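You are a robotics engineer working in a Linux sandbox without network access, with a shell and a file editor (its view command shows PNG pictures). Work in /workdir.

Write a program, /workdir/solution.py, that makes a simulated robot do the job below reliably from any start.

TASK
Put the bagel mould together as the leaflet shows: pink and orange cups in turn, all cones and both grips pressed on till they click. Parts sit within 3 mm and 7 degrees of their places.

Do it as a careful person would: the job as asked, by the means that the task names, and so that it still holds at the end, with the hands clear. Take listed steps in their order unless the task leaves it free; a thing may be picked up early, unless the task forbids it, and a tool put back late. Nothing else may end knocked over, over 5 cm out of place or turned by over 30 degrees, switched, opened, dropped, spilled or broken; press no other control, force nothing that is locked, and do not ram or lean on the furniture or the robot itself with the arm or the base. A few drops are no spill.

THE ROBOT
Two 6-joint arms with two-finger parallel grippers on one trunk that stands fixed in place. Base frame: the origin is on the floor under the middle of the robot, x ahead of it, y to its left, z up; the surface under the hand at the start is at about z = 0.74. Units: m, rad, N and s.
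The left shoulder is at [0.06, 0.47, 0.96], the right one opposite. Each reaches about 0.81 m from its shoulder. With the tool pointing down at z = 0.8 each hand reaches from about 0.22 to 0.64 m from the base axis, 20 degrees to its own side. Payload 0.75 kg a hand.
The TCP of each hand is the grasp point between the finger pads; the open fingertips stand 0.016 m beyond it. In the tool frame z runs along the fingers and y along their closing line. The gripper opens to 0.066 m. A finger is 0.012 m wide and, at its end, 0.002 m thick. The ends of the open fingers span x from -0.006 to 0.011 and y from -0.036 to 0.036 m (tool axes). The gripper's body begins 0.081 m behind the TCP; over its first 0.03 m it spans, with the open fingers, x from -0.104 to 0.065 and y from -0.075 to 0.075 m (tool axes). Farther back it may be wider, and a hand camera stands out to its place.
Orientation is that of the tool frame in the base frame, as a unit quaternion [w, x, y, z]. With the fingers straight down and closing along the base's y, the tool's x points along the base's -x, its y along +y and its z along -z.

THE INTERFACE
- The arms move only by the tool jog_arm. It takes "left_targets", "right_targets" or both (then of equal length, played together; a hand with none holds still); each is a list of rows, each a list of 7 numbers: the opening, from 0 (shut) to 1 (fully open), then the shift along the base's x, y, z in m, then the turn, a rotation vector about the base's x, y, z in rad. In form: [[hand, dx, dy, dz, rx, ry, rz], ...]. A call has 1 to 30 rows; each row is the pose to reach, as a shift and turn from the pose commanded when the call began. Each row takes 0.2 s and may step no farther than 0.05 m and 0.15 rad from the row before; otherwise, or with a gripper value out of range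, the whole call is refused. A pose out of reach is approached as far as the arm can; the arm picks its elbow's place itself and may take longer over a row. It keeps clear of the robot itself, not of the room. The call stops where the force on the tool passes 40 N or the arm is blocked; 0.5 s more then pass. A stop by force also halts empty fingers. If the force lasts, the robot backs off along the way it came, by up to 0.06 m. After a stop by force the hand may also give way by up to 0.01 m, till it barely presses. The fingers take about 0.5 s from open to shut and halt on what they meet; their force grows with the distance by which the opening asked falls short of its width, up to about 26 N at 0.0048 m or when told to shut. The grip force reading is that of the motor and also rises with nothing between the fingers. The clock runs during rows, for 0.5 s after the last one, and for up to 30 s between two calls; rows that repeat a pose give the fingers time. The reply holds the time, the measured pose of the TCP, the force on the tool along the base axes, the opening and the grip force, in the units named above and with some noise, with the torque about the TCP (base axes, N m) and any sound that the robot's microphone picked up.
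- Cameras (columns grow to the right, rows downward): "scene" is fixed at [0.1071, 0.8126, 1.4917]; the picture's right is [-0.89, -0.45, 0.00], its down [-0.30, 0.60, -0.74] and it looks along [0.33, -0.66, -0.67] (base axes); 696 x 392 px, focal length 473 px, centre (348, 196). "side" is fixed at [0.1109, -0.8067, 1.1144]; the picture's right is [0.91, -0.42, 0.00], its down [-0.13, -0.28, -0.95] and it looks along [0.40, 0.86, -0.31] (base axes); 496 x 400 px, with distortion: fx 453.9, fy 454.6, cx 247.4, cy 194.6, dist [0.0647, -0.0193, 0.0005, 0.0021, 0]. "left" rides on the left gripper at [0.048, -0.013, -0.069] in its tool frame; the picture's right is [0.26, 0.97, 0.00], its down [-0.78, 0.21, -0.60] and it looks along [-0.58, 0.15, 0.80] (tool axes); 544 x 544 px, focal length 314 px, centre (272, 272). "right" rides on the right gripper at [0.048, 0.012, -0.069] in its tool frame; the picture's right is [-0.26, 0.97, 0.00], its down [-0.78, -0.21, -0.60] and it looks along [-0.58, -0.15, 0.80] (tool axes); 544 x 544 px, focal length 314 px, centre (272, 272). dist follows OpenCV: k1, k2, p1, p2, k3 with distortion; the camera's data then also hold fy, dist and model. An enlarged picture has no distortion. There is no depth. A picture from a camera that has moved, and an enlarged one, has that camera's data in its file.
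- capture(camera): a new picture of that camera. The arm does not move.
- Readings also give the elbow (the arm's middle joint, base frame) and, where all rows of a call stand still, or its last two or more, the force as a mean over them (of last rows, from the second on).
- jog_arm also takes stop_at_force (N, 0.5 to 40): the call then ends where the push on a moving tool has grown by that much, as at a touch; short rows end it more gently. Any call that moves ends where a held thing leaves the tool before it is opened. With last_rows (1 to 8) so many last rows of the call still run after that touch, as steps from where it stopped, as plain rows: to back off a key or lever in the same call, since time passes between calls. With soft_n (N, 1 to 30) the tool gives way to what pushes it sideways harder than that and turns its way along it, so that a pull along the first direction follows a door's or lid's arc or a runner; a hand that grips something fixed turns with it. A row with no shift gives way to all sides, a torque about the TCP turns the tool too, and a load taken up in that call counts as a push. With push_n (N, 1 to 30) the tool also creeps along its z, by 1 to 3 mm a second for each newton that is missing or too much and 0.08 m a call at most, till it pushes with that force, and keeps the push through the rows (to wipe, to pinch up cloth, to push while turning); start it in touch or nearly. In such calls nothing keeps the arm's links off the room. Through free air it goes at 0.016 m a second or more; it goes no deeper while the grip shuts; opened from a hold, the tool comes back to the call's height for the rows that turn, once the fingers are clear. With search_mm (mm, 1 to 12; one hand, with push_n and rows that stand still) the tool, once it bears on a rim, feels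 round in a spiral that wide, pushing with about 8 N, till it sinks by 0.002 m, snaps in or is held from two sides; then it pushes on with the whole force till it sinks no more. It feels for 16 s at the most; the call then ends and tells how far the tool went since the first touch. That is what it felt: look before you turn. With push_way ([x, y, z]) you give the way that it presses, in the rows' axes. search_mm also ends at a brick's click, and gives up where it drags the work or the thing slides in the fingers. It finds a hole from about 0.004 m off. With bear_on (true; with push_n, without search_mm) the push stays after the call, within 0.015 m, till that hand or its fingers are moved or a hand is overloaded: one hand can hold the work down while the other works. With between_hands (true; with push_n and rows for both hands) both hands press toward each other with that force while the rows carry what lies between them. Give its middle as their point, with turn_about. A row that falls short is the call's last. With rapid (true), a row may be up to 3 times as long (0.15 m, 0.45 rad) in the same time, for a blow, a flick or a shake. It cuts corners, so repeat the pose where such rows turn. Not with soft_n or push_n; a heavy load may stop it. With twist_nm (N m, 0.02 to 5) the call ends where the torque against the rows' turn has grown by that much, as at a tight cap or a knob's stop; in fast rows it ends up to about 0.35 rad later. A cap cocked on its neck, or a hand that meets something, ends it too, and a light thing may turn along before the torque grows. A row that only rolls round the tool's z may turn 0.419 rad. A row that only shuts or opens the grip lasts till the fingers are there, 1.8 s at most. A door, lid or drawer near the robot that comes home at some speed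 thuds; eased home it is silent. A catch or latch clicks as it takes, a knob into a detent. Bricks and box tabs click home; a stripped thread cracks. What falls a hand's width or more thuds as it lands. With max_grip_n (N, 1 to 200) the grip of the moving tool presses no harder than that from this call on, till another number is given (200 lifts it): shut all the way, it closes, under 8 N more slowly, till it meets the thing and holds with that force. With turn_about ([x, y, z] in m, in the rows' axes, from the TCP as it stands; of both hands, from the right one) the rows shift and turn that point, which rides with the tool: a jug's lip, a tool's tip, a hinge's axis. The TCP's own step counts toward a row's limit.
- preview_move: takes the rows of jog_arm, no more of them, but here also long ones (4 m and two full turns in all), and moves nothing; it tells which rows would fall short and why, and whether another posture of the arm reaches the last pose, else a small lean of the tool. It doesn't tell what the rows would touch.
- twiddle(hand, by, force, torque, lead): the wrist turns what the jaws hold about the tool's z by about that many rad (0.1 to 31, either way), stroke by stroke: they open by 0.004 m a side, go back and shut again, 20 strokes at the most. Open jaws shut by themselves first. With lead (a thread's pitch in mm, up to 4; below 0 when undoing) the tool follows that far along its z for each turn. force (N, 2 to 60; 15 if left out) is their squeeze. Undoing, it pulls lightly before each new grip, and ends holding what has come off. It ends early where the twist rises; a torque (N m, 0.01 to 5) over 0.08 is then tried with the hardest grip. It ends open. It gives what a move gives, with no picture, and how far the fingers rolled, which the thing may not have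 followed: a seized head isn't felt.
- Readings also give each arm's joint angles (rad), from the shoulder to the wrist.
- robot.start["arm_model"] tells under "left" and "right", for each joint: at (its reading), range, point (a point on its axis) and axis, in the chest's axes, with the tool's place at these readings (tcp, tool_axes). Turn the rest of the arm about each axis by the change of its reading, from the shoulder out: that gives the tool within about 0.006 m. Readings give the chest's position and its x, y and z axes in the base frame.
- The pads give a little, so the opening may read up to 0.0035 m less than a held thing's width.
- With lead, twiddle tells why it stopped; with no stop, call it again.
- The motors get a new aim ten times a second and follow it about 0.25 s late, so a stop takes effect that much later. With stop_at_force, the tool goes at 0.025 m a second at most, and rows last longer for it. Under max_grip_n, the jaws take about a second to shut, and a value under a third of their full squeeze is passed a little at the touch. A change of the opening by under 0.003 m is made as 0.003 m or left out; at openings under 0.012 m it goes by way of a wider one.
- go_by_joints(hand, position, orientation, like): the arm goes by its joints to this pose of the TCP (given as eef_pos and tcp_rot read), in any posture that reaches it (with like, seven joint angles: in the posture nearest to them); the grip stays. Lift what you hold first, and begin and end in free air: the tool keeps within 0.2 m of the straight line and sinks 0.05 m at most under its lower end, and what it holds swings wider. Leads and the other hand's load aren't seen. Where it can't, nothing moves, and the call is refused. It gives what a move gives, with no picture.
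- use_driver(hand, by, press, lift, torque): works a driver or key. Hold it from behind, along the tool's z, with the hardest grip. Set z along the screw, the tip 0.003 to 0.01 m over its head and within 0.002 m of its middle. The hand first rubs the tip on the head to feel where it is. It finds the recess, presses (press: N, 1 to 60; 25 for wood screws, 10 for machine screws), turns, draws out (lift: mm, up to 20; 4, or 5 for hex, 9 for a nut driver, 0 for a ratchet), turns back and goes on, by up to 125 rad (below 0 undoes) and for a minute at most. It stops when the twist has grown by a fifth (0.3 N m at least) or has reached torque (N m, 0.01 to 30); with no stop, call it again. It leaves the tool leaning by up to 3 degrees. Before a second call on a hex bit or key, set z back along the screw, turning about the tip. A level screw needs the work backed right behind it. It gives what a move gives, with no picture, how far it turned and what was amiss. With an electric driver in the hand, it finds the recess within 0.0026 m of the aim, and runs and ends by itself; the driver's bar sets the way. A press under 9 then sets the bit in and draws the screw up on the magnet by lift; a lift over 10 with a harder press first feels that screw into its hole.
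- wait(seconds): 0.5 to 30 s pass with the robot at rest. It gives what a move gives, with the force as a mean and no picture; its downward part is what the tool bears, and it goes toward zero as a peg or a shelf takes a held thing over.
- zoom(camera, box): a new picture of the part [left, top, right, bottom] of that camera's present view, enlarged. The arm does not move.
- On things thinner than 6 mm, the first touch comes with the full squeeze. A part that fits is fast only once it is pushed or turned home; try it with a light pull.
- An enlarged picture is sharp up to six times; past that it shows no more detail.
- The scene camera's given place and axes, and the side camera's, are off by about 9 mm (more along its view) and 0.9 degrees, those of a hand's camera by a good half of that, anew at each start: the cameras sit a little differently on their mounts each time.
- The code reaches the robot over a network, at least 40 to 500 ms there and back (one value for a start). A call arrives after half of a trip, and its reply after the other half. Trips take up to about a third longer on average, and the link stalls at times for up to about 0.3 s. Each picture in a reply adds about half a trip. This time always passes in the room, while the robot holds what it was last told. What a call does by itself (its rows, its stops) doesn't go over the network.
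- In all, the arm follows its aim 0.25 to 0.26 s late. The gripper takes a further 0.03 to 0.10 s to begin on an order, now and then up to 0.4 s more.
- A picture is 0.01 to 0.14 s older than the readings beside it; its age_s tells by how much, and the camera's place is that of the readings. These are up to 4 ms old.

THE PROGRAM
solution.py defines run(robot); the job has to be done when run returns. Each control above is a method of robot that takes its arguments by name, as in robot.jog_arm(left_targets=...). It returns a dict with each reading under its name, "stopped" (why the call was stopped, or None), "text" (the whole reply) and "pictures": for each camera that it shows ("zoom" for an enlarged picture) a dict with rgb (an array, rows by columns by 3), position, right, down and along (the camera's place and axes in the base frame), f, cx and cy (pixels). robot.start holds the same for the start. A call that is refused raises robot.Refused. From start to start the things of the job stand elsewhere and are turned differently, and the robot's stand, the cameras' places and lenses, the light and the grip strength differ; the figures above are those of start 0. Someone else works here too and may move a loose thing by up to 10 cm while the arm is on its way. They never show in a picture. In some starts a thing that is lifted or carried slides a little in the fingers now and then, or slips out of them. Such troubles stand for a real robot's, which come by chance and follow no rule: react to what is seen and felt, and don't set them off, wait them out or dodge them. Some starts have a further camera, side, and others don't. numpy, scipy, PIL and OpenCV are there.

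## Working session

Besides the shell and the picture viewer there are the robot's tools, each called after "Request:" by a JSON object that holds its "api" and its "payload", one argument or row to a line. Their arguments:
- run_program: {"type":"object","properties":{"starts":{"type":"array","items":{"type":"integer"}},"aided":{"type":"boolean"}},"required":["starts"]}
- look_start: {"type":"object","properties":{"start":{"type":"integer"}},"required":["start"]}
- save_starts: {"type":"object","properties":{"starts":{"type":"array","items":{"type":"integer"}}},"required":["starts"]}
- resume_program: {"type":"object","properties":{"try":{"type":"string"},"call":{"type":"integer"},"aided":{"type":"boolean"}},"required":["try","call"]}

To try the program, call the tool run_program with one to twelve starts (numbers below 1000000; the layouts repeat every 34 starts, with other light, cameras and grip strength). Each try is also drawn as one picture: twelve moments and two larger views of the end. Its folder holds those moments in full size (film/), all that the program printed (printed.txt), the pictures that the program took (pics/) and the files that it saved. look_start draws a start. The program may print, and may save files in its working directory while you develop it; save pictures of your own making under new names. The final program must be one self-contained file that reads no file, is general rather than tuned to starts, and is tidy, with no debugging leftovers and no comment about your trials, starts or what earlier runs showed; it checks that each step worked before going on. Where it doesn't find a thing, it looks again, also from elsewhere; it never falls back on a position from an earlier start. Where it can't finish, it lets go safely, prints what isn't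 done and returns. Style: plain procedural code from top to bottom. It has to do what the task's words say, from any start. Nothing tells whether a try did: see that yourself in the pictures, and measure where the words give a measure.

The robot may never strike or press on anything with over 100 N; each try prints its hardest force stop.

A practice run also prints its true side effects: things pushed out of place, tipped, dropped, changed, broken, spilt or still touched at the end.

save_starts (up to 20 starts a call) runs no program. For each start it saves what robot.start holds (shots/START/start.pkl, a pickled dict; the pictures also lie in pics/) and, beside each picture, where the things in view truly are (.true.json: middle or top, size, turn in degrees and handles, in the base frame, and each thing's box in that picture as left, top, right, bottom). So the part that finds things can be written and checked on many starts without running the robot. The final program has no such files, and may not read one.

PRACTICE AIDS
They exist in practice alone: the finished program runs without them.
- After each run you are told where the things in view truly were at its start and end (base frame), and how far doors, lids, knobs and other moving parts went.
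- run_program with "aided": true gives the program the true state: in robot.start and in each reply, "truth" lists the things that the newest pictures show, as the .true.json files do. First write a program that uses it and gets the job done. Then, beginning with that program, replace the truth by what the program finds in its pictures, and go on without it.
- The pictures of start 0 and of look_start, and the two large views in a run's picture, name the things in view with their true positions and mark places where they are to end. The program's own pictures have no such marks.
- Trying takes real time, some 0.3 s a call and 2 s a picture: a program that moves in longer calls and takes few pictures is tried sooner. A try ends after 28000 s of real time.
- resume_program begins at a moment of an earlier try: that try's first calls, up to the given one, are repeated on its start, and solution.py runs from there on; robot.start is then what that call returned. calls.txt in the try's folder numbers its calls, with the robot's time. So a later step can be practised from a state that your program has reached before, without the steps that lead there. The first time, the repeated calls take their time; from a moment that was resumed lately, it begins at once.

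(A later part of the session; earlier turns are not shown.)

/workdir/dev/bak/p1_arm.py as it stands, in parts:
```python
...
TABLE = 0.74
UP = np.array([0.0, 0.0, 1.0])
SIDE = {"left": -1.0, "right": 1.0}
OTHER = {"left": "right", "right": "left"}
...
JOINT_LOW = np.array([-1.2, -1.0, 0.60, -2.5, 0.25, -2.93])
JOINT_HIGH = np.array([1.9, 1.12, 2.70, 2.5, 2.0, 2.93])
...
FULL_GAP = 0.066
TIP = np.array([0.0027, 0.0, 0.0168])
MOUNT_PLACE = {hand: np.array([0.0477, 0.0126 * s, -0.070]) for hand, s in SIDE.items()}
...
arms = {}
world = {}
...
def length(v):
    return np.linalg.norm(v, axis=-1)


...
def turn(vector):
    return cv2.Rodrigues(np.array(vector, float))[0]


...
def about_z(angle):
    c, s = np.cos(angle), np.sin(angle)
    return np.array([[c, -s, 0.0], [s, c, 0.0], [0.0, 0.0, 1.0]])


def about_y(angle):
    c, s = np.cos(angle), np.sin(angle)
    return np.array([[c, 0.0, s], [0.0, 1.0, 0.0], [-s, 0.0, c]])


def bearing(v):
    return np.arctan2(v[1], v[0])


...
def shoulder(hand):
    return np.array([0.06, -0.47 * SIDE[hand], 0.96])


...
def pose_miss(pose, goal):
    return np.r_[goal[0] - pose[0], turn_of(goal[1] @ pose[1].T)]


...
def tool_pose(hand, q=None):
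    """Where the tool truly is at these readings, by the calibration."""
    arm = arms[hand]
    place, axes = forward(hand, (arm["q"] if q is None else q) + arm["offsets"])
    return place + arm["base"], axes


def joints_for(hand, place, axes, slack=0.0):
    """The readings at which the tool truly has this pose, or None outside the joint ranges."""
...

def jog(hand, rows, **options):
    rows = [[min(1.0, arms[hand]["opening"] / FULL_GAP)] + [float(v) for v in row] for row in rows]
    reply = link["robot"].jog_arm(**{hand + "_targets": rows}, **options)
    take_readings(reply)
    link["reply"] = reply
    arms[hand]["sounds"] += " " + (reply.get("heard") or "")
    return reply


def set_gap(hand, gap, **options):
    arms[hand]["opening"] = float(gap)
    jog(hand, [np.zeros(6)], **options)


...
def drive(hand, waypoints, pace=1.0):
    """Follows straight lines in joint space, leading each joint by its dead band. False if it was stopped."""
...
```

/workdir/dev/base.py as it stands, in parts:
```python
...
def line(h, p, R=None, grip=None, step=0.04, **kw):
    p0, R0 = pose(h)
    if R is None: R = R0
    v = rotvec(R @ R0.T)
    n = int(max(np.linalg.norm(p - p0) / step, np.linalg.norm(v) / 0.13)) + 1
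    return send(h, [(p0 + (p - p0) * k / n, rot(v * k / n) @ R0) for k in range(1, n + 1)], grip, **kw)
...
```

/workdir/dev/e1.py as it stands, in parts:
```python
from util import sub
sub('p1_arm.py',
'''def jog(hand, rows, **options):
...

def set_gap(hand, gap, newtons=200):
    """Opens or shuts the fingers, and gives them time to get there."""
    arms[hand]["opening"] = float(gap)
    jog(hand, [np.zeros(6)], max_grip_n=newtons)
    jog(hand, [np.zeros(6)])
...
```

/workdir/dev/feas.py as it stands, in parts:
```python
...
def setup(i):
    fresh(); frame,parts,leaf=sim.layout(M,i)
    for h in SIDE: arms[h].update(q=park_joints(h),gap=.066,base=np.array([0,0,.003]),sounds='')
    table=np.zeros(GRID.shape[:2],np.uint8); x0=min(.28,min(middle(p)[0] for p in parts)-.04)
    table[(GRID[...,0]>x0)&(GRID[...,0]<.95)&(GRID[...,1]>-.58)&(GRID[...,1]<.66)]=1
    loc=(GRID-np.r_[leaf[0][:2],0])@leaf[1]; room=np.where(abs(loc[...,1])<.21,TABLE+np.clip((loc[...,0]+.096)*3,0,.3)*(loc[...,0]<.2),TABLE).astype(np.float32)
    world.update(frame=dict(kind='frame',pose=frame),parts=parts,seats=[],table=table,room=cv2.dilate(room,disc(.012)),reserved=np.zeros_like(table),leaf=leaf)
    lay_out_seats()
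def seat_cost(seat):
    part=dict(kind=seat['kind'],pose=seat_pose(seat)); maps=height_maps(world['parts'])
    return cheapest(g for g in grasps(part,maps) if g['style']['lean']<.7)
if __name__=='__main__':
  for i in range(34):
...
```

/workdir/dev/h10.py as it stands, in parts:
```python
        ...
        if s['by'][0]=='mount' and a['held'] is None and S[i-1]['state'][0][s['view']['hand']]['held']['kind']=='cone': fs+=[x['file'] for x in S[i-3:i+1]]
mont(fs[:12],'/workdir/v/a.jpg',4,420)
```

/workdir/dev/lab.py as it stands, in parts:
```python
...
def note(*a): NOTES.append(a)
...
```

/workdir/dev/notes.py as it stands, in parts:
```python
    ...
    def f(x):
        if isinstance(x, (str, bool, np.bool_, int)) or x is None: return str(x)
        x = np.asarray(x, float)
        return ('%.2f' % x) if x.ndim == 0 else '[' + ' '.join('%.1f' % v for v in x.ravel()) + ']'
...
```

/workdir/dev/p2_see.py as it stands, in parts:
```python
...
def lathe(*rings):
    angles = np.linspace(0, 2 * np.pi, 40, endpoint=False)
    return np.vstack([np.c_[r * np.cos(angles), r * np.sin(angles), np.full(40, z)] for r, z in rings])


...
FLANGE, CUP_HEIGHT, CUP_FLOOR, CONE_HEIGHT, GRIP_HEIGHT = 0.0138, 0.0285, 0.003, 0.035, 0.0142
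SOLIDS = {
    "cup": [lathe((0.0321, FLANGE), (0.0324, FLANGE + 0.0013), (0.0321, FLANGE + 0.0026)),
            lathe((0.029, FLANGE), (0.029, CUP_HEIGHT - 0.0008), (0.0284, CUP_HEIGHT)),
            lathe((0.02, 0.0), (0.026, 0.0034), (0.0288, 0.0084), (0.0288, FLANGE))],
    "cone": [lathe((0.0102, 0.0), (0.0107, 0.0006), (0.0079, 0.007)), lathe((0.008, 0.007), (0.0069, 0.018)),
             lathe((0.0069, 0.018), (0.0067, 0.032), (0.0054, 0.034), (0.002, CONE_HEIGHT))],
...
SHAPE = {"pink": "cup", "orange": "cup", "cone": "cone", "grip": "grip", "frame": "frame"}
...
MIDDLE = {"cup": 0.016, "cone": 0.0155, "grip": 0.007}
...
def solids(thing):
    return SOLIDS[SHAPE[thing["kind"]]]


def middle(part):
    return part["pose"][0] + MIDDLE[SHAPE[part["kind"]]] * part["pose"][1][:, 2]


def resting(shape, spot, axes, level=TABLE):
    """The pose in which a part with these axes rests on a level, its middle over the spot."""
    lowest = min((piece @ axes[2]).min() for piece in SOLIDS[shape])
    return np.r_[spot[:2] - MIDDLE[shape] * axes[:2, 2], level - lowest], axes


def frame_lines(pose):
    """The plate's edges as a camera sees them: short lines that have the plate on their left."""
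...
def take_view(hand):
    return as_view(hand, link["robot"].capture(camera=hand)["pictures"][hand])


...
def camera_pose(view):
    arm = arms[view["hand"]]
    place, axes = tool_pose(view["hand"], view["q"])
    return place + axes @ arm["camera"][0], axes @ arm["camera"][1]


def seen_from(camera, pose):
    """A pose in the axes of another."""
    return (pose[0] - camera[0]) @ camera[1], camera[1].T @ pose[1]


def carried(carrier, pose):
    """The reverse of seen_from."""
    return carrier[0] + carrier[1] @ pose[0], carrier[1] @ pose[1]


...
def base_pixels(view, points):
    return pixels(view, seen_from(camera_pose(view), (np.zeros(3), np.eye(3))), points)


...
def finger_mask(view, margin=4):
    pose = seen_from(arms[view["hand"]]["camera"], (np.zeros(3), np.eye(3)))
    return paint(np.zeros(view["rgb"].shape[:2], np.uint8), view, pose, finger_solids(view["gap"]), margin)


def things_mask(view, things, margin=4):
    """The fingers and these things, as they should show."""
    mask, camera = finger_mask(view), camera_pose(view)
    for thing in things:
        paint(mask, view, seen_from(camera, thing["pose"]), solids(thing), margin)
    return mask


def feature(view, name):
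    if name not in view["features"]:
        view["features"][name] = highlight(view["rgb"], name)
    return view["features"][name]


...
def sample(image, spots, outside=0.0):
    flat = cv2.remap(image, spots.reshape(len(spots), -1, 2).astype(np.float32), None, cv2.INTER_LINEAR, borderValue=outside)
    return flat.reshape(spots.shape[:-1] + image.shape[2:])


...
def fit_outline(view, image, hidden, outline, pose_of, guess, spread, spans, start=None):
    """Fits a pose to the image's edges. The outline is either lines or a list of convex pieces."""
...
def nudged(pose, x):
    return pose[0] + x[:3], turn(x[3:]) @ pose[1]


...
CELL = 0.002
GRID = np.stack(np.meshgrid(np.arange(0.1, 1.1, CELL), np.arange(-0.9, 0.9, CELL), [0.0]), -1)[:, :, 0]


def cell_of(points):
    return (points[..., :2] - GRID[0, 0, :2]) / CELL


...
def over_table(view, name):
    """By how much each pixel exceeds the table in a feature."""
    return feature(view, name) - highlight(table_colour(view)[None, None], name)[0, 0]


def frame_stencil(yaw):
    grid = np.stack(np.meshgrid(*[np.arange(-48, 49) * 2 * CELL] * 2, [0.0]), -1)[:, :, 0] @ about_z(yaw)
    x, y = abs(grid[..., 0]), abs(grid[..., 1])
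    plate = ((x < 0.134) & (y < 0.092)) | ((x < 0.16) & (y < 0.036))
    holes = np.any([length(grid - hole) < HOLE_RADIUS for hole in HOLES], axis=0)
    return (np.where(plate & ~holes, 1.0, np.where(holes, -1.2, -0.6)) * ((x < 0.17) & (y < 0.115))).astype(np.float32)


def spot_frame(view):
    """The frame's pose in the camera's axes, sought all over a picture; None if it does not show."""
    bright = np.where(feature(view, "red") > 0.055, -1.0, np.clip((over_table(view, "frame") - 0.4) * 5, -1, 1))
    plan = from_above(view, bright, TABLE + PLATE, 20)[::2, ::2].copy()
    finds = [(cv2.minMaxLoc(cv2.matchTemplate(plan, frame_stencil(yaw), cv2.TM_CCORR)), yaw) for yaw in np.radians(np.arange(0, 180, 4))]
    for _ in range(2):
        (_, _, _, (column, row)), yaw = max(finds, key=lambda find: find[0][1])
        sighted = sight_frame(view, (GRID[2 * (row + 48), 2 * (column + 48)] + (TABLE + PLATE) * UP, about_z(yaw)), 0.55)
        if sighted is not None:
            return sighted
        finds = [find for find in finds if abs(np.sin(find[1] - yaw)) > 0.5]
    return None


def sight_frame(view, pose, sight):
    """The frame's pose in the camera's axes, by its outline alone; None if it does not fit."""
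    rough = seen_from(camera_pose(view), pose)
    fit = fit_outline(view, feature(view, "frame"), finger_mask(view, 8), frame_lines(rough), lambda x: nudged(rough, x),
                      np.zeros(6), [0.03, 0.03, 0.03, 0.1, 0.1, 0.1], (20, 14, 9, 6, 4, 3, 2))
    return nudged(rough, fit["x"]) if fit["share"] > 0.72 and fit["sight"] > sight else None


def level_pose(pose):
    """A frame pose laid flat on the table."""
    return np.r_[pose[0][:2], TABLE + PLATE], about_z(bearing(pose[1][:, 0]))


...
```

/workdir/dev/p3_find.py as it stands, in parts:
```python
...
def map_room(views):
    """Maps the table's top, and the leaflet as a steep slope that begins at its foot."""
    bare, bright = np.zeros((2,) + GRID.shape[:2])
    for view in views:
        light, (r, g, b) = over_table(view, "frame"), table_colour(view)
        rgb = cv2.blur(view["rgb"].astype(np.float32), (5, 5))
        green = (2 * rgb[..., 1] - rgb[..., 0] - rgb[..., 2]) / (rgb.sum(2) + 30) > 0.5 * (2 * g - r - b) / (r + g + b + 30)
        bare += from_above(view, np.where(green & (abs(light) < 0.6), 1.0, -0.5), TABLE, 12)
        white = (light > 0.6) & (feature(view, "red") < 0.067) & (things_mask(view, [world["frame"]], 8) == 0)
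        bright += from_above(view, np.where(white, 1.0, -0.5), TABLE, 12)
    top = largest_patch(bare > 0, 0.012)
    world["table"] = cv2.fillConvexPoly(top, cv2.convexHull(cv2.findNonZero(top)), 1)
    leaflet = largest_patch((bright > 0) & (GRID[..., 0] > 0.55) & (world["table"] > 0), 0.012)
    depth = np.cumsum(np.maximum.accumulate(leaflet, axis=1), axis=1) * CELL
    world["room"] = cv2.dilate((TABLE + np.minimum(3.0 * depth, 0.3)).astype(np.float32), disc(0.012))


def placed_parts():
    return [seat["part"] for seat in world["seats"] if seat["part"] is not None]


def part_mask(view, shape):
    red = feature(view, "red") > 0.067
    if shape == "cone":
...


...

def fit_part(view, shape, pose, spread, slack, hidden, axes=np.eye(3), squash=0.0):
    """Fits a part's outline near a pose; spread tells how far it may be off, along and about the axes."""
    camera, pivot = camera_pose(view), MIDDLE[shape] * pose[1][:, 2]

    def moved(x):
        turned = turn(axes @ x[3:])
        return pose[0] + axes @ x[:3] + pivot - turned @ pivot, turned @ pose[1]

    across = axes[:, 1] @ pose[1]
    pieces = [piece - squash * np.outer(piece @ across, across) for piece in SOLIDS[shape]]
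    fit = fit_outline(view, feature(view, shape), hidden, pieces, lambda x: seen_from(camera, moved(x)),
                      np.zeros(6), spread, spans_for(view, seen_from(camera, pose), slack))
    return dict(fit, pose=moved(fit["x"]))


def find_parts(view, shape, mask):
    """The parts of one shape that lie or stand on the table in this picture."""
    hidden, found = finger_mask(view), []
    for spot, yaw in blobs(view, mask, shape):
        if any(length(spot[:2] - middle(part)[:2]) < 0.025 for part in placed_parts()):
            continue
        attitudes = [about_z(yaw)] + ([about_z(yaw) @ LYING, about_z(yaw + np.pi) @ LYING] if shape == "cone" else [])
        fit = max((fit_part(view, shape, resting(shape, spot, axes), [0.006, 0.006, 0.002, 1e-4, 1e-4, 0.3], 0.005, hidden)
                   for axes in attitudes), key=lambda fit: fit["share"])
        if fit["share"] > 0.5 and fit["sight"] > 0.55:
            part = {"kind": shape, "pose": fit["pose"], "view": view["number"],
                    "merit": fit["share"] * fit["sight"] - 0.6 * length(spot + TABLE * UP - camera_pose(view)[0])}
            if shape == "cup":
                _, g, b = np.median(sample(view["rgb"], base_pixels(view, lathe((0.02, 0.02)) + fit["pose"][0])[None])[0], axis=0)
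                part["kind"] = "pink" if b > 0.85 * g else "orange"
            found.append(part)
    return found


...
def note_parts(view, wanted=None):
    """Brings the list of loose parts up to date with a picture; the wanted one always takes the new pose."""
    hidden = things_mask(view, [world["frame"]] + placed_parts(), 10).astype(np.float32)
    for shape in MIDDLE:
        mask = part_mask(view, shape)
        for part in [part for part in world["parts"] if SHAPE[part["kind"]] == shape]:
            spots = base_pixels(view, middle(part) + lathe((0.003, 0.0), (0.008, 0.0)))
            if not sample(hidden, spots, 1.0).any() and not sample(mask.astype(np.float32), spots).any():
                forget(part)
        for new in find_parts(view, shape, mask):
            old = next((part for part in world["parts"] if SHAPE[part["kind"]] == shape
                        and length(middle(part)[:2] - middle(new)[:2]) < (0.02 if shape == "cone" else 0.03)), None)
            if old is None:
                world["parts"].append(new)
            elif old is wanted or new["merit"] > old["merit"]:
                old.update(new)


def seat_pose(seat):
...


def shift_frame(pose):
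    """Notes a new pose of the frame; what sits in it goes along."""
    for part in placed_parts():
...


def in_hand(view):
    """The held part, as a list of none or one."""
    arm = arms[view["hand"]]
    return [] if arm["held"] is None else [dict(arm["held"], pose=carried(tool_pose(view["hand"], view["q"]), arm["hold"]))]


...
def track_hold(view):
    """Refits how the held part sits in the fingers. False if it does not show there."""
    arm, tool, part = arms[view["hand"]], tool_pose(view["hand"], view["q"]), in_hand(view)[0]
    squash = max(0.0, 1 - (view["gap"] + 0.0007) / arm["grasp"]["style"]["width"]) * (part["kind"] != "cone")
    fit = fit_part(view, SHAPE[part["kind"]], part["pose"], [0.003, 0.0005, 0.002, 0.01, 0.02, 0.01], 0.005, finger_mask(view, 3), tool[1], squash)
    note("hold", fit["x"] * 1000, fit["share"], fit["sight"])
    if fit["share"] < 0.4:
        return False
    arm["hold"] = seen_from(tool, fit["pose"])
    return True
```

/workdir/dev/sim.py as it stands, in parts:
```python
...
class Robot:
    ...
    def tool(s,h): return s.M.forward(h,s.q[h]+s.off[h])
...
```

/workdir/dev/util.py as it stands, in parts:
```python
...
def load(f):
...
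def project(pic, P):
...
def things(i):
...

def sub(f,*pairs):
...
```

```bash
cd /workdir/dev; cat > e2.py <<'EOF'
from util import sub
sub('p1_arm.py','def set_gap(hand, gap, newtons=200):','def set_gap(hand, gap, **options):','max_grip_n=newtons','**options')
sub('p2_see.py',
'''def frame_stencil(yaw):''','''def coloured(view):
    """Where cups and grips show, with a margin."""
    return cv2.dilate(((feature(view, "red") > 0.067) | (feature(view, "teal") > 0.17)).astype(np.uint8), np.ones((7, 7)))


def frame_stencil(yaw):''',
'''def spot_frame(view):''','''def spot_frame(view, sight):''',
'''about_z(yaw)), 0.55)''','''about_z(yaw)), sight)''',
'''    fit = fit_outline(view, feature(view, "frame"), finger_mask(view, 8), frame_lines(rough), lambda x: nudged(rough, x),
''','''    hidden = finger_mask(view, 8) | coloured(view)
    fit = fit_outline(view, feature(view, "frame"), hidden, frame_lines(rough), lambda x: nudged(rough, x),
''',
'''GRID = np.stack(np.meshgrid(np.arange(0.1, 1.1, CELL), np.arange(-0.9, 0.9, CELL), [0.0]), -1)[:, :, 0]
''','''GRID = np.stack(np.meshgrid(np.arange(0.1, 1.1, CELL), np.arange(-0.9, 0.9, CELL), [0.0]), -1)[:, :, 0]
ROBOT_STAND = np.where(GRID[..., 0] < 0.215, 0.84, TABLE).astype(np.float32)
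''')
sub('p3_find.py',
'''    world["room"] = cv2.dilate((TABLE + np.minimum(3.0 * depth, 0.3)).astype(np.float32), disc(0.012))
''','''    world["room"] = np.maximum(cv2.dilate((TABLE + np.minimum(3.0 * depth, 0.3)).astype(np.float32), disc(0.012)), ROBOT_STAND)
''',
'''    hidden, found = finger_mask(view), []
''','''    hidden, found = things_mask(view, in_hand(view)), []
''',
'''"pose": fit["pose"], "view": view["number"],
''','''"pose": fit["pose"], "view": view["number"],
''',
'''    hidden = things_mask(view, [world["frame"]] + placed_parts(), 10).astype(np.float32)
    for shape in MIDDLE:
        mask = part_mask(view, shape)
''','''    hidden = things_mask(view, [world["frame"]] + placed_parts() + in_hand(view), 10).astype(np.float32)
    for shape in MIDDLE:
        mask = part_mask(view, shape) & (things_mask(view, in_hand(view), 8) == 0)
''',
'''                world["parts"].append(new)
''','''                world["parts"].append(dict(new, failures=[]))
''',
'''def in_hand(view):''','''def note_frame(view):
    """Finds the frame anew in a picture from above. False if it does not show."""
    old = world["frame"]["pose"]
    sighted = sight_frame(view, old, 0.25) or spot_frame(view, 0.25)
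    if sighted is None:
        return False
    place, axes = level_pose(carried(camera_pose(view), sighted))
    shift_frame((place, axes if axes[:, 0] @ old[1][:, 0] > 0 else axes @ about_z(np.pi)))
    return True


def in_hand(view):''',
'''    fit = fit_part(view, SHAPE[part["kind"]], part["pose"], [0.003, 0.0005, 0.002, 0.01, 0.02, 0.01], 0.005, finger_mask(view, 3), tool[1], squash)
    note("hold", fit["x"] * 1000, fit["share"], fit["sight"])
''','''    shape, hidden = SHAPE[part["kind"]], finger_mask(view, 3)
    fit = fit_part(view, shape, part["pose"], [0.003, 0.0005, 0.002, 0.01, 0.02, 0.01], 0.005, hidden, tool[1], squash)
    if fit["share"] < 0.8:
        slides = [(x, 0, z, 0, tilt, 0) for x in (0, -0.005, 0.005) for z in (0, 0.006) for tilt in (0, -0.3, 0.3)]
        slid = max((fit_part(view, shape, part["pose"], [0.005, 0.001, 0.005, 0.04, 0.2, 0.08], 0.004, hidden, tool[1], squash, slide)
                    for slide in slides), key=lambda fit: fit["count"])
        note("slid?", slid["x"] * 1000, slid["share"], slid["count"] / (fit["count"] + 0.1))
        fit = slid if slid["share"] > fit["share"] + 0.1 and slid["count"] > fit["count"] else fit
    note("hold", fit["x"] * 1000, fit["share"], fit["sight"])
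''',
'''axes=np.eye(3), squash=0.0):''','''axes=np.eye(3), squash=0.0, start=None):''',
'''seen_from(camera, pose), slack))''','''seen_from(camera, pose), slack), start)''')
open('p3_find.py','a').write('''

def track_cup(view, seat):
    """Refits the cup that a cone's seat lies in. False if it is not there."""
    cup = seat["cup"]["part"]
    hidden = things_mask(view, [part for part in placed_parts() if part is not cup] + in_hand(view), 3)
    fit = fit_part(view, "cup", seat_pose(seat["cup"]), [0.003, 0.003, 0.0015, 0.005, 0.005, 1e-4], 0.005, hidden)
    note("cup", fit["x"] * 1000, fit["share"], fit["sight"])
    if fit["share"] < 0.45:
        return False
    cup["pose"] = fit["pose"]
    seat["place"] = seen_from(world["frame"]["pose"], carried(fit["pose"], (CUP_FLOOR * UP, np.eye(3))))[0]
    return True


def sits_well(view, seat):
    """Whether the picture shows the seat's part in its place; None if the seat is hidden."""
    shape, pose = SHAPE[seat["kind"]], seat_pose(seat)
    if shape == "cone":
        spots = base_pixels(view, lathe((0.003, CONE_HEIGHT - 0.004)) + pose[0])
        if sample(things_mask(view, in_hand(view)).astype(np.float32), spots, 1.0).any():
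            return None
        note("sits cone", np.median(sample(feature(view, "red"), spots)) * 100, np.median(sample(over_table(view, "cone"), spots)))
        return bool(np.median(sample(feature(view, "red"), spots)) < 0.055 and np.median(sample(over_table(view, "cone"), spots)) > 0.4)
    others = [part for part in placed_parts() if part is not seat["part"] and (shape == "cup" or part["kind"] != "cone")]
    hidden = things_mask(view, others + in_hand(view), 3)
    if (sample(hidden.astype(np.float32), base_pixels(view, solids(seat)[0] @ pose[1].T + pose[0]), 1.0) > 0).mean() > 0.5:
        return None
    fit = fit_part(view, shape, pose, [0.003, 0.003, 0.002, 0.06, 0.06, 0.06], 0.004, hidden)
    note("sits", shape, fit["x"] * 1000, fit["share"], fit["sight"])
    return bool(fit["share"] > 0.55 and length(fit["x"][:3]) < 0.005 and length(fit["x"][3:]) < 0.13)
''')
EOF
python3 e2.py
cat > p4_plan.py <<'EOF'


# ---------------------------------------------------------------- keeping clear

BODY = np.array([(x, y, -0.075) for x in (-0.022, 0.022) for y in np.linspace(-0.075, 0.075, 11)]
                + [(x, y, z) for y in (-0.026, -0.009, 0.009, 0.026)
                   for x, z in ((0.038, -0.07), (0.055, -0.071), (0.066, -0.083), (0.066, -0.11), (-0.04, -0.08), (-0.06, -0.082),
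                                (-0.08, -0.086), (-0.107, -0.096), (-0.107, -0.135))]
                + list(lathe((0.05, -0.15), (0.05, -0.22))[::5]))
FINGER = np.vstack([np.linspace(tip, root, 8) for tip, root in (
    ((0.005, 0, 0), (0.02, 0.005, -0.065)), ((0.005, 0.002, 0), (0.02, 0.028, -0.065)),
    ((-0.005, 0, 0), (-0.032, 0.005, -0.065)), ((-0.005, 0.002, 0), (-0.032, 0.028, -0.065)))]) + TIP
TRAVEL_HEIGHT = TABLE + 0.052
PARKED = np.array([0.0, -0.2, 1.95, 0.0, 1.35, 0.0])


def finger_points(gap):
    finger = FINGER + [0.0, gap / 2, 0.0]
    return np.vstack([finger, finger * [1, -1, 1]])


def disc(radius):
    return cv2.getStructuringElement(cv2.MORPH_ELLIPSE, (2 * int(round(radius / CELL)) + 1,) * 2)


def all_but(*skip):
    return [thing for thing in [world["frame"]] + world["parts"] + placed_parts() if not any(thing is other for other in skip)]


def tops_of(things, margin):
    """The height of these things on the level grid, each wider by the margin."""
    tops = np.full(GRID.shape[:2], TABLE, np.float32)
    pieces = [piece @ thing["pose"][1].T + thing["pose"][0] for thing in things for piece in solids(thing)]
    for piece in sorted(pieces, key=lambda piece: piece[:, 2].max()):
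        cv2.fillConvexPoly(tops, cv2.convexHull(np.round(cell_of(piece)).astype(np.int32)), float(piece[:, 2].max()))
    return cv2.dilate(tops, disc(margin))


def heights(things, margin):
    return np.maximum(tops_of(things, margin), world["room"])


def height_maps(things):
    """The heights with the margin that must be kept, and with the one that is better kept."""
    return heights(things, 0.004), heights(things, 0.014)


def height_under(tops, points):
    cells = np.clip(np.round(cell_of(points)).astype(int), 0, [tops.shape[1] - 1, tops.shape[0] - 1])
    return tops[cells[..., 1], cells[..., 0]]


def clearance(tops, pose, points):
    placed = points @ pose[1].T + pose[0]
    return (placed[:, 2] - height_under(tops, placed)).min()


def folds_in(q):
    """Whether the bracket on the hand would come near the forearm."""
    bracket = about_y(q[4]) @ about_z(q[5]) @ np.array([[-0.107, -0.107], [-0.024, 0.024], [0.062, 0.062]])
    return bool(((bracket[2] < 0.03) & (length(bracket[:2].T) < 0.05)).any())


def strain(q):
    """How near a posture is to the ends of the joints' ranges."""
    ease = np.minimum(q - JOINT_LOW, JOINT_HIGH - q) / [0.1, 0.15, 0.35, 1.2, 0.4, 0.3]
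    return (np.maximum(1 - ease, 0) ** 2).sum()


def posture(hand, pose, gap, tops, room=-0.002, slack=0.0):
    """The readings for a tool pose, or None if it is out of reach or touches something."""
    q = joints_for(hand, *pose, slack)
    if q is None or folds_in(q + arms[hand]["offsets"]):
        return None
    return q if min(clearance(tops, pose, finger_points(gap)), clearance(tops, pose, BODY) - 0.008) > room else None


def moving_points(hand):
    arm = arms[hand]
    points = [finger_points(max(arm["gap"], arm["opening"])), BODY]
    if arm["held"] is not None:
        points += [piece[::4] @ arm["hold"][1].T + arm["hold"][0] for piece in solids(arm["held"])]
    return np.vstack(points)


def raised(hand, q, points):
    """The posture straight above this one in which the hand and its load clear all parts."""
    place, axes = tool_pose(hand, q)
    lift = TRAVEL_HEIGHT - (points @ axes[2] + place[2]).min()
    above = joints_for(hand, place + lift * UP, axes, slack=0.2) if lift > 0.002 else q
    return q - [0, lift / 0.5, 0, 0, 0, 0] if above is None else above


def cross(hand, goal):
    """Up, across and down to a posture."""
    points, tops = moving_points(hand), np.maximum(heights(all_but(), 0.01), TRAVEL_HEIGHT - 0.018)
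    start, end = raised(hand, arms[hand]["q"], points), raised(hand, goal, points)

    def headroom(path):
        return min(-1.0 if folds_in(q) else clearance(tops, tool_pose(hand, q), points)
                   for a, b in zip(path, path[1:]) for q in np.linspace(a, b, int(abs(b - a).max() / 0.05) + 3)[1:-1])

    paths = [[start, end]]
    for lift in (0.05, 0.12, 0.25, 0.45):
        over, tucked = lift * np.array([0, -1, 0, 0, 0, 0]), lift * np.array([0, -2, 1, 0, -0.3, 0])
        paths += [[start, (start + end) / 2 + over, end], [start, 0.85 * start + 0.15 * end + over, 0.15 * start + 0.85 * end + over, end],
                  [start, start + tucked, end + tucked, end]]
    path = next((path for path in paths if headroom(path) > 0.008), None) or max(paths, key=headroom)
    path = [arms[hand]["q"]] + path + [goal]
    return drive(hand, [b for a, b in zip(path, path[1:]) if abs(b - a).max() > 1e-6] or [goal])


def park(hand):
    return abs(arms[hand]["q"] - PARKED).max() < 0.1 or cross(hand, PARKED)


def travel(hand, goal):
    """Goes to a posture, with the other arm out of the way."""
    return park(OTHER[hand]) and cross(hand, goal)


# ---------------------------------------------------------------- looking

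ROUND = np.radians(np.arange(0, 360, 15))


def viewing_postures(hand, point, distances, backs=(0.0,)):
    """Postures whose camera has the point just beyond the fingertips, at one of these distances."""
    tops, postures = np.maximum(heights(all_but(), 0.02), TABLE + 0.05), []
    toward, ray = about_z(bearing(point - shoulder(hand)))[:, 0], np.array([-np.sin(0.28), -0.1 * SIDE[hand], np.cos(0.28)])
    for axes in (tool_axes(heading, lean) for heading in ROUND[::2] for lean in (-0.3, -0.05, 0.2, 0.45, 0.7)):
        places = [point - back * toward - axes @ (MOUNT_PLACE[hand] + distance * ray) for back in backs for distance in distances]
        postures += [q for q in (posture(hand, (place, axes), FULL_GAP, tops, 0.015) for place in places) if q is not None][:1]
    return postures


def overviews(hand):
    """Pictures down on this arm's half of the table, from the outside in."""
    s = SIDE[hand]
    arms[hand]["opening"] = FULL_GAP
    for x, y, heading, lean in ((0.46, 0.40, -1.57, 0.6), (0.46, 0.47, 1.57, 0.6), (0.47, 0.15, 1.57, 0.6), (0.42, 0.12, -0.1, 0.8)):
        axes = tool_axes(s * heading, lean)
        q = joints_for(hand, np.array([x, -s * y, 1.15]) - axes @ MOUNT_PLACE[hand], axes, slack=0.1)
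        if q is not None and travel(hand, q):
            yield take_view(hand)


def frame_views(hand, count):
    """Pictures of the frame with the wrist turned in ways that differ as much as can be."""
    postures, chosen = viewing_postures(hand, world["frame"]["pose"][0], (0.22, 0.27), (0.0, 0.05)), []
    for _ in range(min(count, len(postures))):
        chosen.append(max(postures, key=lambda q: min([length((q - other) * [1, 1, 1, 1, 1.5, 0.4]) for other in chosen] + [9.0]) - 0.3 * strain(q)))
    chosen.sort(key=lambda q: -(q[3] + q[5]) * np.sign(arms[hand]["q"][5]))
    return [take_view(hand) for q in chosen if travel(hand, q)]


def looks_at(point):
    """Pictures of a place from above with each free hand, and then of the whole table."""
    hands = sorted((hand for hand in SIDE if arms[hand]["held"] is None), key=lambda hand: length(point - shoulder(hand)))
    for hand in hands:
        postures = viewing_postures(hand, point, (0.27, 0.22), (0.0, 0.05, 0.1))
        q = min(postures, key=lambda q: strain(q) + 0.1 * abs(q[5]) + 5 * length((tool_pose(hand, q)[0] - point)[:2]), default=None)
        arms[hand]["opening"] = FULL_GAP
        if q is not None and travel(hand, q):
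            yield take_view(hand)
    for hand in hands:
        yield from overviews(hand)


# ---------------------------------------------------------------- planning grasps

LEANS = (0.25, 0.0, 0.45, 0.62, -0.3, -0.55)
SKEWS = (0.0, 0.22, -0.22, 0.44, -0.44)
HOVER = 0.045
NO_WAY = {"cost": np.inf}


def cheapest(ways):
    return min(ways, key=lambda way: way["cost"], default=NO_WAY)


def possible(way):
    return way["cost"] < np.inf


def upright(part):
    return part["pose"][1][2, 2] > 0.9


def styles(part):
    """The ways to hold a part: where along its axis, across what width, with which headings, lean and skew.

    With a skew the fingers come down at an angle to the part and swing it round as they shut.
    """
    shape, axes = SHAPE[part["kind"]], part["pose"][1]
    if shape == "grip":
        yaw = bearing(axes[:, 0]) + np.array([0.0, np.pi])
        kinds = [(0.009, 0.02, yaw, LEANS, SKEWS, 0.0), (0.009, 0.02, yaw, (0.72, -0.8), SKEWS, 1.0),
                 (0.009, 0.06, yaw + np.pi / 2, LEANS + (0.72, -0.8), (0.0,), 4.0)]
    elif upright(part):
        kinds = [(0.0238, 0.058, ROUND, LEANS + (0.72,), (0.0,), 0.0) if shape == "cup" else (0.027, 0.0135, ROUND, LEANS, (0.0,), 0.0)]
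    else:
        yaw = bearing(axes[:, 2])
        kinds = [(0.025, 0.0135, [yaw + np.pi], (0.5, 0.6, 0.7, 0.25, -0.3, -0.6, -0.85), SKEWS, 0.0),
                 (0.025, 0.0135, [yaw], (-0.7, -0.85, -0.3, 0.25, 0.5, 0.72), SKEWS, 0.0),
                 (0.0175, 0.035, [yaw + np.pi / 2, yaw - np.pi / 2], (0.25, 0.55, 0.73, -0.5, -0.85), SKEWS[:3], 2.0)]
    return [{"along": along, "width": width, "gap": min(width + 0.022 + 0.025 * abs(skew), FULL_GAP), "headings": headings,
             "lean": lean, "skew": skew, "cost": cost + (lean - 0.2) ** 2 + 8 * abs(skew), "name": (width, lean, skew)}
            for along, width, headings, leans, skews, cost in kinds for lean in leans for skew in skews]


def grasp_pose(part, style, heading):
    """The tool pose whose fingertips reach a little below the point that they pinch."""
    lean, axes = style["lean"], tool_axes(heading, style["lean"])
    beyond = (0.006 - 0.005 * abs(np.sin(lean))) / np.cos(lean)
    return part["pose"][0] + style["along"] * part["pose"][1][:, 2] + beyond * axes[:, 2] - axes @ TIP, axes


def ease(hand, pose, gap, maps, slack=0.0):
    """What it costs to come down to a tool pose."""
    q = posture(hand, pose, gap, maps[0], -0.002 - slack / 25, slack)
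    above = None if q is None else joints_for(hand, pose[0] + HOVER * UP, pose[1], slack=0.1 + slack)
    if above is None or abs(above - q).max() > 0.5:
        return np.inf
    return strain(q) + 0.04 * abs(q - arms[hand]["q"]).max() + (posture(hand, pose, gap, maps[1]) is None)


def best_grasp(hand, part, style, maps, slack=0.0):
    """The easiest heading for a style; what has failed on this part before costs more."""
    poses = [grasp_pose(part, style, heading + style["skew"]) for heading in style["headings"]]
    costs = [ease(hand, pose, style["gap"], maps, slack) for pose in poses]
    best = int(np.argmin(costs))
    heading = style["headings"][best]
    return {"cost": costs[best] + style["cost"] + 0.7 * part.get("failures", []).count((hand, style["name"])), "hand": hand, "part": part,
            "style": style, "heading": heading, "pose": poses[best], "hold": seen_from(grasp_pose(part, style, heading), part["pose"])}


def grasps(part, maps):
    hands = [hand for hand in SIDE if length(middle(part)[:2] - shoulder(hand)[:2]) < 0.78]
    ways = [best_grasp(hand, part, style, maps) for hand in hands for style in styles(part)]
    return sorted(filter(possible, ways), key=lambda way: way["cost"])


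def holding(hold, pose):
    """The tool pose that gives the held thing this pose."""
    axes = pose[1] @ hold[1].T
    return pose[0] - axes @ hold[0], axes


def release_gap(grasp):
    return min(grasp["style"]["width"] + 0.012, FULL_GAP)


def best_setting(grasp, poses, maps, slack=0.0):
    return cheapest({"cost": ease(grasp["hand"], holding(grasp["hold"], pose), release_gap(grasp), maps, slack), "pose": pose} for pose in poses)


def seat_poses(seat):
    place, axes = seat_pose(seat)
    return [(place, axes @ about_z(spin)) for spin in ((0.0, np.pi) if seat["kind"] == "grip" else ROUND)]


def seat_maps(seat, *skip):
    return height_maps(all_but(*skip, seat["cup"]["part"] if seat["kind"] == "cone" else None))


def standing_axes(hold):
    """How a part held like this is best stood on the table; None if it would fall over."""
    fingers = hold[1][2]
    lean = np.arccos(np.clip(-fingers[2], -1, 1))
    tilt = max(lean - (0.68 if hold[1][0, 2] > 0 else 0.82), 0.0)
    axis = np.cross(UP, fingers)
    return turn(tilt * axis / (length(axis) + 1e-9)) if tilt < 0.36 else None


def table_poses(grasp, spot, stand):
    shape = SHAPE[grasp["part"]["kind"]]
    axes = standing_axes(grasp["hold"]) if stand else grasp["part"]["pose"][1]
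    return [] if axes is None else [resting(shape, spot, about_z(spin) @ axes) for spin in ROUND]


def elbow_room(part):
    """For each place on the table, the gap that would be left around the part there."""
    bare = (cv2.erode(world["table"], disc(0.02)) > 0) & (heights(all_but(part), 0.002) < TABLE + 0.001) & (world["reserved"] == 0)
    return cv2.distanceTransform(bare.astype(np.uint8), cv2.DIST_L2, 5) * CELL - (0.016 if part["kind"] == "cone" else 0.033)


def free_spots(part, hands, toward):
    """Bare places on the table, the handiest for these arms first."""
    spots, room, chosen = GRID[::10, ::10], elbow_room(part)[::10, ::10], []
    cost = sum(((length(spots[..., :2] - shoulder(hand)[:2]) - 0.5) / 0.12) ** 2 for hand in hands)
    cost = cost + 25 * np.maximum(0.045 - room, 0) + 2 * length(spots[..., :2] - toward[:2])
    for spot in spots[room > 0.013][np.argsort(cost[room > 0.013])]:
        if len(chosen) < 12 and all(length(spot - other) > 0.035 for other in chosen):
            chosen.append(spot)
    return chosen


# ---------------------------------------------------------------- planning the next step

def plan_mount(part, seat, maps, known):
    """The best way to take a part straight to its seat; known keeps the seat's maps and the costs found there."""
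    ways = []
    for grasp in grasps(part, maps) if upright(part) else []:
        key = grasp["hand"], grasp["style"]["name"]
        if key not in known:
            known[key] = best_setting(grasp, seat_poses(seat), known["maps"])["cost"]
        ways += [] if grasp["style"]["skew"] else [dict(grasp, cost=grasp["cost"] + known[key], spot=None)]
    return cheapest(ways)


def plan_move(part, stand, takers, toward, worth):
    """The best way to move a part on the table; worth(part, maps) is what remains to do from there."""
    maps, ways, round_base = height_maps(all_but(part)), [], stand and part["kind"] != "grip"
    options = [grasp for grasp in grasps(part, maps) if not stand or standing_axes(grasp["hold"]) is not None]
    for hand in {grasp["hand"]: None for grasp in options}:
        for spot in free_spots(part, [hand] + takers, toward):
            for grasp in [grasp for grasp in options if grasp["hand"] == hand][:3]:
                poses = table_poses(grasp, spot, stand)
                tilt = np.arccos(min(poses[0][1][2, 2], 1.0)) if stand else 0.0
                for choice in [poses] if round_base else [[pose] for pose in poses[::2]]:
                    setting = best_setting(grasp, choice, maps)
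                    ways.append(dict(grasp, cost=grasp["cost"] + setting["cost"] + 4 * tilt, spot=spot, stand=stand, goal=setting["pose"]))
    best, known = NO_WAY, {}
    for way in sorted(filter(possible, ways), key=lambda way: way["cost"])[:60]:
        if way["cost"] >= best["cost"]:
            break
        axes = np.eye(3) if round_base else way["goal"][1]
        key = tuple(np.round(np.r_[way["spot"], axes.ravel()], 2))
        if key not in known:
            known[key] = worth(dict(part, pose=resting(SHAPE[part["kind"]], way["spot"], axes)), maps)
        best = cheapest([best, dict(way, cost=way["cost"] + known[key])])
    return best


def cost_to_stand(part, maps):
    return cheapest(grasp for grasp in grasps(part, maps) if standing_axes(grasp["hold"]) is not None)["cost"]


def plan_aside(part):
    """The best way to bring a part to a free and handy place, upright if that can be done at once."""
    way = plan_move(part, True, [], middle(part), cost_to_stand)
    return way if possible(way) or upright(part) else plan_move(part, False, [], middle(part), cost_to_stand)


def plan_step(seat, parts):
    """The next thing to do toward filling a seat: mount a part, stand it where it can be mounted, or turn it first."""
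    known, place = {"maps": seat_maps(seat)}, seat_pose(seat)[0]
    parts = sorted(parts, key=lambda part: length(middle(part) - place) - upright(part) + 0.1 * len(part["failures"]))
    direct = cheapest(plan_mount(part, seat, height_maps(all_but(part)), known) for part in parts)
    if direct["cost"] < 2.5:
        return direct
    taker, ways = min(SIDE, key=lambda hand: length(place - shoulder(hand))), [dict(direct, cost=direct["cost"] - 1.5)]
    for part in parts:
        ways.append(plan_move(part, True, [taker], place, lambda moved, maps: plan_mount(moved, seat, maps, known)["cost"]))
        if cheapest(ways)["cost"] < 3.5:
            break
    if not possible(cheapest(ways)):
        ways += [plan_move(part, False, [], place, cost_to_stand) for part in parts if not upright(part)]
    return cheapest(ways)


def plan_unblocking(part):
    """The best way to move aside a loose part that keeps the hand from this one."""
    grasp = cheapest(grasps(part, height_maps(all_but(*world["parts"]))))
    if not possible(grasp):
        return NO_WAY
    blockers = [other for other in world["parts"] if other is not part
                and posture(grasp["hand"], grasp["pose"], grasp["style"]["gap"], tops_of([other], 0.008)) is None]
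    points = np.vstack([BODY, finger_points(FULL_GAP)]) @ grasp["pose"][1].T + grasp["pose"][0]
    cv2.fillConvexPoly(world["reserved"], cv2.convexHull(np.round(cell_of(points[points[:, 2] < TRAVEL_HEIGHT])).astype(np.int32)), 1)
    return cheapest(plan_aside(other) for other in blockers)


# ---------------------------------------------------------------- planning a place for the frame

def mould_at(pose):
    """The finished mould, were the frame to lie like this."""
    return [{"kind": "frame", "pose": pose}] + [{"kind": seat["kind"], "pose": carried(pose, (seat["place"], seat["axes"]))} for seat in world["seats"]]


def within_reach(pose, limit):
    """Whether every empty seat could be filled at no more than this cost with the frame in this pose."""
    parts = [part for part, seat in zip(mould_at(pose)[1:], world["seats"]) if seat["part"] is None and SHAPE[seat["kind"]] != "cup"]
    spans = [min(length((part["pose"][0] - shoulder(hand))[:2]) for hand in SIDE) for part in parts]
    return max(spans, default=0.0) < 0.71 and all(cheapest(grasps(parts[i], [world["room"]] * 2))["cost"] < limit for i in np.argsort(spans)[::-1])


def handles():
    """Where the frame can be pinched: on the web between two empty holes, or on a bare rib."""
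    empty = [seat["place"] * [1, 1, 0] for seat in world["seats"] if seat["part"] is None and seat["kind"] != "cone"]
    holes = [place for place in empty if abs(place[1]) > 0.01]
    webs = [((a + b) / 2 - 0.0015 * UP, bearing(b - a), 0.025, 0.0) for i, a in enumerate(holes) for b in holes[:i] if length(b - a) < 0.09]
    for place, across, width, cost in webs + [(rib + 0.008 * UP, 0.0, 0.004, 2.0) for rib in empty if abs(rib[1]) < 0.01]:
        pose = carried(world["frame"]["pose"], (place, about_z(across)))
        for lean in (0.25, 0.0, 0.45, -0.3, -0.55):
            yield {"kind": "frame", "pose": pose}, {"along": 0.0, "width": width, "gap": width + 0.022, "lean": lean, "skew": 0.0, "name": None,
                                                    "headings": bearing(pose[1][:, 1]) + np.array([0.0, np.pi]), "cost": cost + 5 * length(place)}


def frame_path(goal):
    start = world["frame"]["pose"]
    return [nudged(start, share * pose_miss(start, goal)) for share in np.linspace(0, 1, 6)]


def plan_drag():
    """The least shift of the frame that brings all seats well within reach, and where to take hold for it."""
    start, maps = world["frame"]["pose"], [world["room"]] * 2
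    free = (cv2.erode(world["table"], disc(0.01)) > 0) & (world["room"] < TABLE + 0.02)
    rim = np.vstack(SOLIDS["frame"][:2])[::5]
    spots = np.array([middle(part) for part in world["parts"]] + [np.zeros(3)])

    def cost(goal):
        local = abs((spots - goal[0]) @ goal[1])
        in_way = ((local[:, 0] < 0.18) & (local[:, 1] < 0.125)).sum()
        return length(pose_miss(start, goal) * [20, 20, 0, 0, 0, 3]) + 0.3 * in_way

    goals = [nudged(start, np.array([x, y, 0, 0, 0, yaw])) for x in np.arange(-0.12, 0.061, 0.015) for y in np.arange(-0.12, 0.121, 0.03)
             for yaw in np.radians([0, -13, 13, -26, 26, -45, 45])]
    holds = [best_grasp(hand, handle, style, maps) for handle, style in handles() for hand in SIDE]
    holds = [dict(grasp, hold=seen_from(grasp["pose"], start)) for grasp in holds if possible(grasp)]
    for goal in sorted(goals, key=cost):
        if height_under(free, rim @ goal[1].T + goal[0]).all() and within_reach(goal, 0.6):
            way = cheapest(dict(grasp, cost=grasp["cost"] + best_setting(grasp, [goal], maps)["cost"], goal=goal) for grasp in holds)
            if possible(way):
                return way
    return NO_WAY
EOF
cat > feas2.py <<'EOF'
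exec(open('/workdir/dev/feas.py').read().split("def seat_cost")[0].replace("room=cv2.dilate(room,disc(.012))","room=np.maximum(cv2.dilate(room,disc(.012)),ROBOT_STAND)"))
if __name__=='__main__':
  for i in map(int,sys.argv[1:]) if sys.argv[1:] else range(34):
    setup(i); f=world['frame']['pose']; t=time.time()
    for p in world['parts']: p['failures']=[]
    far=lambda p:min(length(p[:2]-shoulder(h)[:2]) for h in SIDE)
    ok=within_reach(f,.9); s='%d %s'%(i,np.round(np.r_[f[0][:2]*1000,np.degrees(bearing(f[1][:,0]))]))
    goal=f
    if not ok:
        w=plan_drag(); s+=' DRAG '+('none' if not possible(w) else '%s %s lean %.2f w%d c%.1f'%(np.round(pose_miss(f,w['goal'])[[0,1,5]]*[1000,1000,57.3]),w['hand'],w['style']['lean'],w['style']['width']*1000,w['cost']))
        if possible(w): goal=w['goal']
    s+=' %.1fs'%(time.time()-t); later=height_maps(mould_at(goal)); bare=height_maps([world['frame']])
    for p in world['parts']:
        c=cheapest(grasps(p,later))
        if c['cost']>2.5:
            n=cheapest(grasps(p,height_maps(all_but(p)))); b=cheapest(grasps(p,bare))
            s+=' | %s(%d,%d)r%d later %.1f now %.1f bare %.1f %s'%(p['kind'],*(middle(p)[:2]*1000),far(middle(p))*1000,c['cost'],n['cost'],b['cost'],b.get('style',{}).get('name'))
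    print(s)
EOF
timeout 570 python3 feas2.py
```

```text
Traceback (most recent call last):
  File "/workdir/dev/feas2.py", line 4, in <module>
    setup(i); f=world['frame']['pose']; t=time.time()
    ~~~~~^^^
  File "<string>", line 6, in setup
NameError: name 'park_joints' is not defined
```

```bash
cd /workdir/dev; sed -i 's/park_joints(h)/PARKED.copy()/' feas.py; timeout 570 python3 feas2.py
```

```text
0 [580.  71. -98.] DRAG [-45.   0.   0.] left lean -0.30 w25 c0.4 0.2s | cone(437,-6)r597 later inf now 0.2 bare 0.2 (0.0135, 0.5, 0.0)
1 [481. -13. -87.] 0.2s
2 [545.  62.  91.] DRAG [-15.   0.   0.] left lean -0.30 w25 c0.4 0.4s | grip(685,-172)r692 later inf now inf bare inf None
3 [481.  82. 178.] DRAG [-30.  30.  13.] left lean -0.30 w25 c0.1 0.4s
4 [415.  55.  98.] 0.2s | cone(555,-67)r638 later 2.5 now 2.5 bare 2.5 (0.035, -0.5, 0.0)
5 [515. -36. 101.] 0.1s
6 [495. -69. -90.] 0.2s
7 [529.  92. -91.] 0.3s | grip(666,-300)r629 later 4.6 now 4.6 bare 4.6 (0.06, -0.3, 0.0)
8 [518.  38. -87.] 0.3s
9 [560.  15.  94.] DRAG [-15.  30. -13.] left lean -0.55 w25 c0.5 0.4s
10 [585. -50. -92.] DRAG [-45.   0.   0.] right lean -0.55 w25 c0.4 0.4s | cone(447,-105)r531 later inf now 0.1 bare 0.1 (0.0135, 0.25, 0.0) | cone(439,-182)r476 later 3.2 now 0.0 bare 0.0 (0.0135, 0.25, 0.0) | cone(706,-393)r650 later 2.6 now 2.6 bare 2.6 (0.035, -0.5, 0.0)
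11 [ 558. -106.  -84.] DRAG [-15.   0.  13.] right lean -0.30 w25 c0.4 0.6s
12 [476.  68.  93.] 0.3s
13 [502.  -3. 100.] 0.3s | cone(696,-200)r690 later inf now inf bare inf None
14 [603. 147.  97.] DRAG [-45.  30. -13.] left lean -0.30 w25 c0.4 0.7s | cone(672,-190)r673 later 4.4 now 4.4 bare 4.4 (0.0135, 0.72, -0.44) | cone(455,111)r533 later inf now 0.1 bare 0.1 (0.0135, 0.25, 0.0)
15 [483. 129.  93.] 0.4s | cone(549,-102)r611 later 2.8 now 2.8 bare 2.8 (0.035, -0.5, 0.0) | cone(593,-161)r616 later 2.7 now 2.7 bare 2.7 (0.035, -0.5, 0.0)
16 [504.  65.  93.] 0.3s
17 [506. -78. -90.] 0.3s | cone(667,-221)r656 later 2.6 now 2.6 bare 2.6 (0.035, 0.55, 0.0)
18 [501. -12. 118.] 0.3s | cone(705,-160)r715 later inf now inf bare inf None
19 [495. -70. -90.] 0.3s
20 [463. -67.  89.] 0.4s
21 [540.  10. -88.] DRAG [-15.   0.   0.] right lean -0.55 w25 c0.4 0.4s | cone(702,-180)r704 later inf now inf bare inf None
22 [531.  11.  83.] 0.2s
23 [555.  45.  90.] 0.2s
24 [507. -18. -86.] 0.3s | cone(643,-59)r713 later inf now inf bare inf None
25 [ 513. -122.  -88.] 0.3s | cone(673,-294)r637 later inf now inf bare inf None
26 [ 530. -116.   94.] 0.1s | cone(683,-217)r672 later inf now inf bare inf None
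27 [521. -57. -92.] 0.1s
28 [ 514.  -17. -179.] DRAG [-30. -30. -26.] right lean -0.30 w25 c0.4 0.7s | cone(565,-176)r584 later inf now 0.3 bare 0.3 (0.0135, -0.3, 0.0) | cone(647,-147)r669 later inf now 5.4 bare 5.4 (0.035, 0.55, 0.22)
29 [571.  61. -88.] DRAG [-15.   0. -13.] left lean -0.30 w25 c0.4 0.2s
30 [461.   5. 156.] 0.2s
31 [501. -43.  76.] 0.3s | cone(691,-135)r714 later inf now inf bare inf None
32 [ 411.   33. -178.] DRAG [45. 30. 13.] left lean -0.30 w25 c0.1 0.4s
33 [495.  30. -90.] 0.2s | cone(634,53)r709 later inf now 7.2 bare 7.2 (0.0135, -0.85, 0.44)
```

```bash
cd /workdir/dev; cat > t4.py <<'EOF'
import sys,cv2,numpy as np
from util import *
ims=[]
for i in (2,13,18,21,24,25,26,31,33):
    p=load(f'/workdir/shots/{i}/pics/000_scene.png')
    X,Y=np.meshgrid(np.arange(.95,.2,-.002),np.arange(.45,-.55,-.002),indexing='ij'); P=np.stack([X,Y,np.full_like(X,.745)],-1)
    u=project(p,P).astype(np.float32); im=cv2.remap(p['rgb'][:,:,::-1],u,None,cv2.INTER_CUBIC)
    for x in (.6,.7,.8): cv2.line(im,(0,int((.95-x)/.002)),(14,int((.95-x)/.002)),(0,255,255),1)
    cv2.putText(im,str(i),(20,20),0,.7,(0,0,255),2); ims.append(im)
    print(i,[(t['centre'],t.get('size'),t.get('yaw')) for t in things(i) if t['name']=='leaflet'])
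cv2.imwrite('/workdir/v/a.jpg',np.vstack([np.hstack(ims[k:k+3]) for k in (0,3,6)]))
EOF
python3 t4.py
```

```text
2 []
13 []
18 []
21 []
24 []
25 []
26 []
31 []
33 []
```

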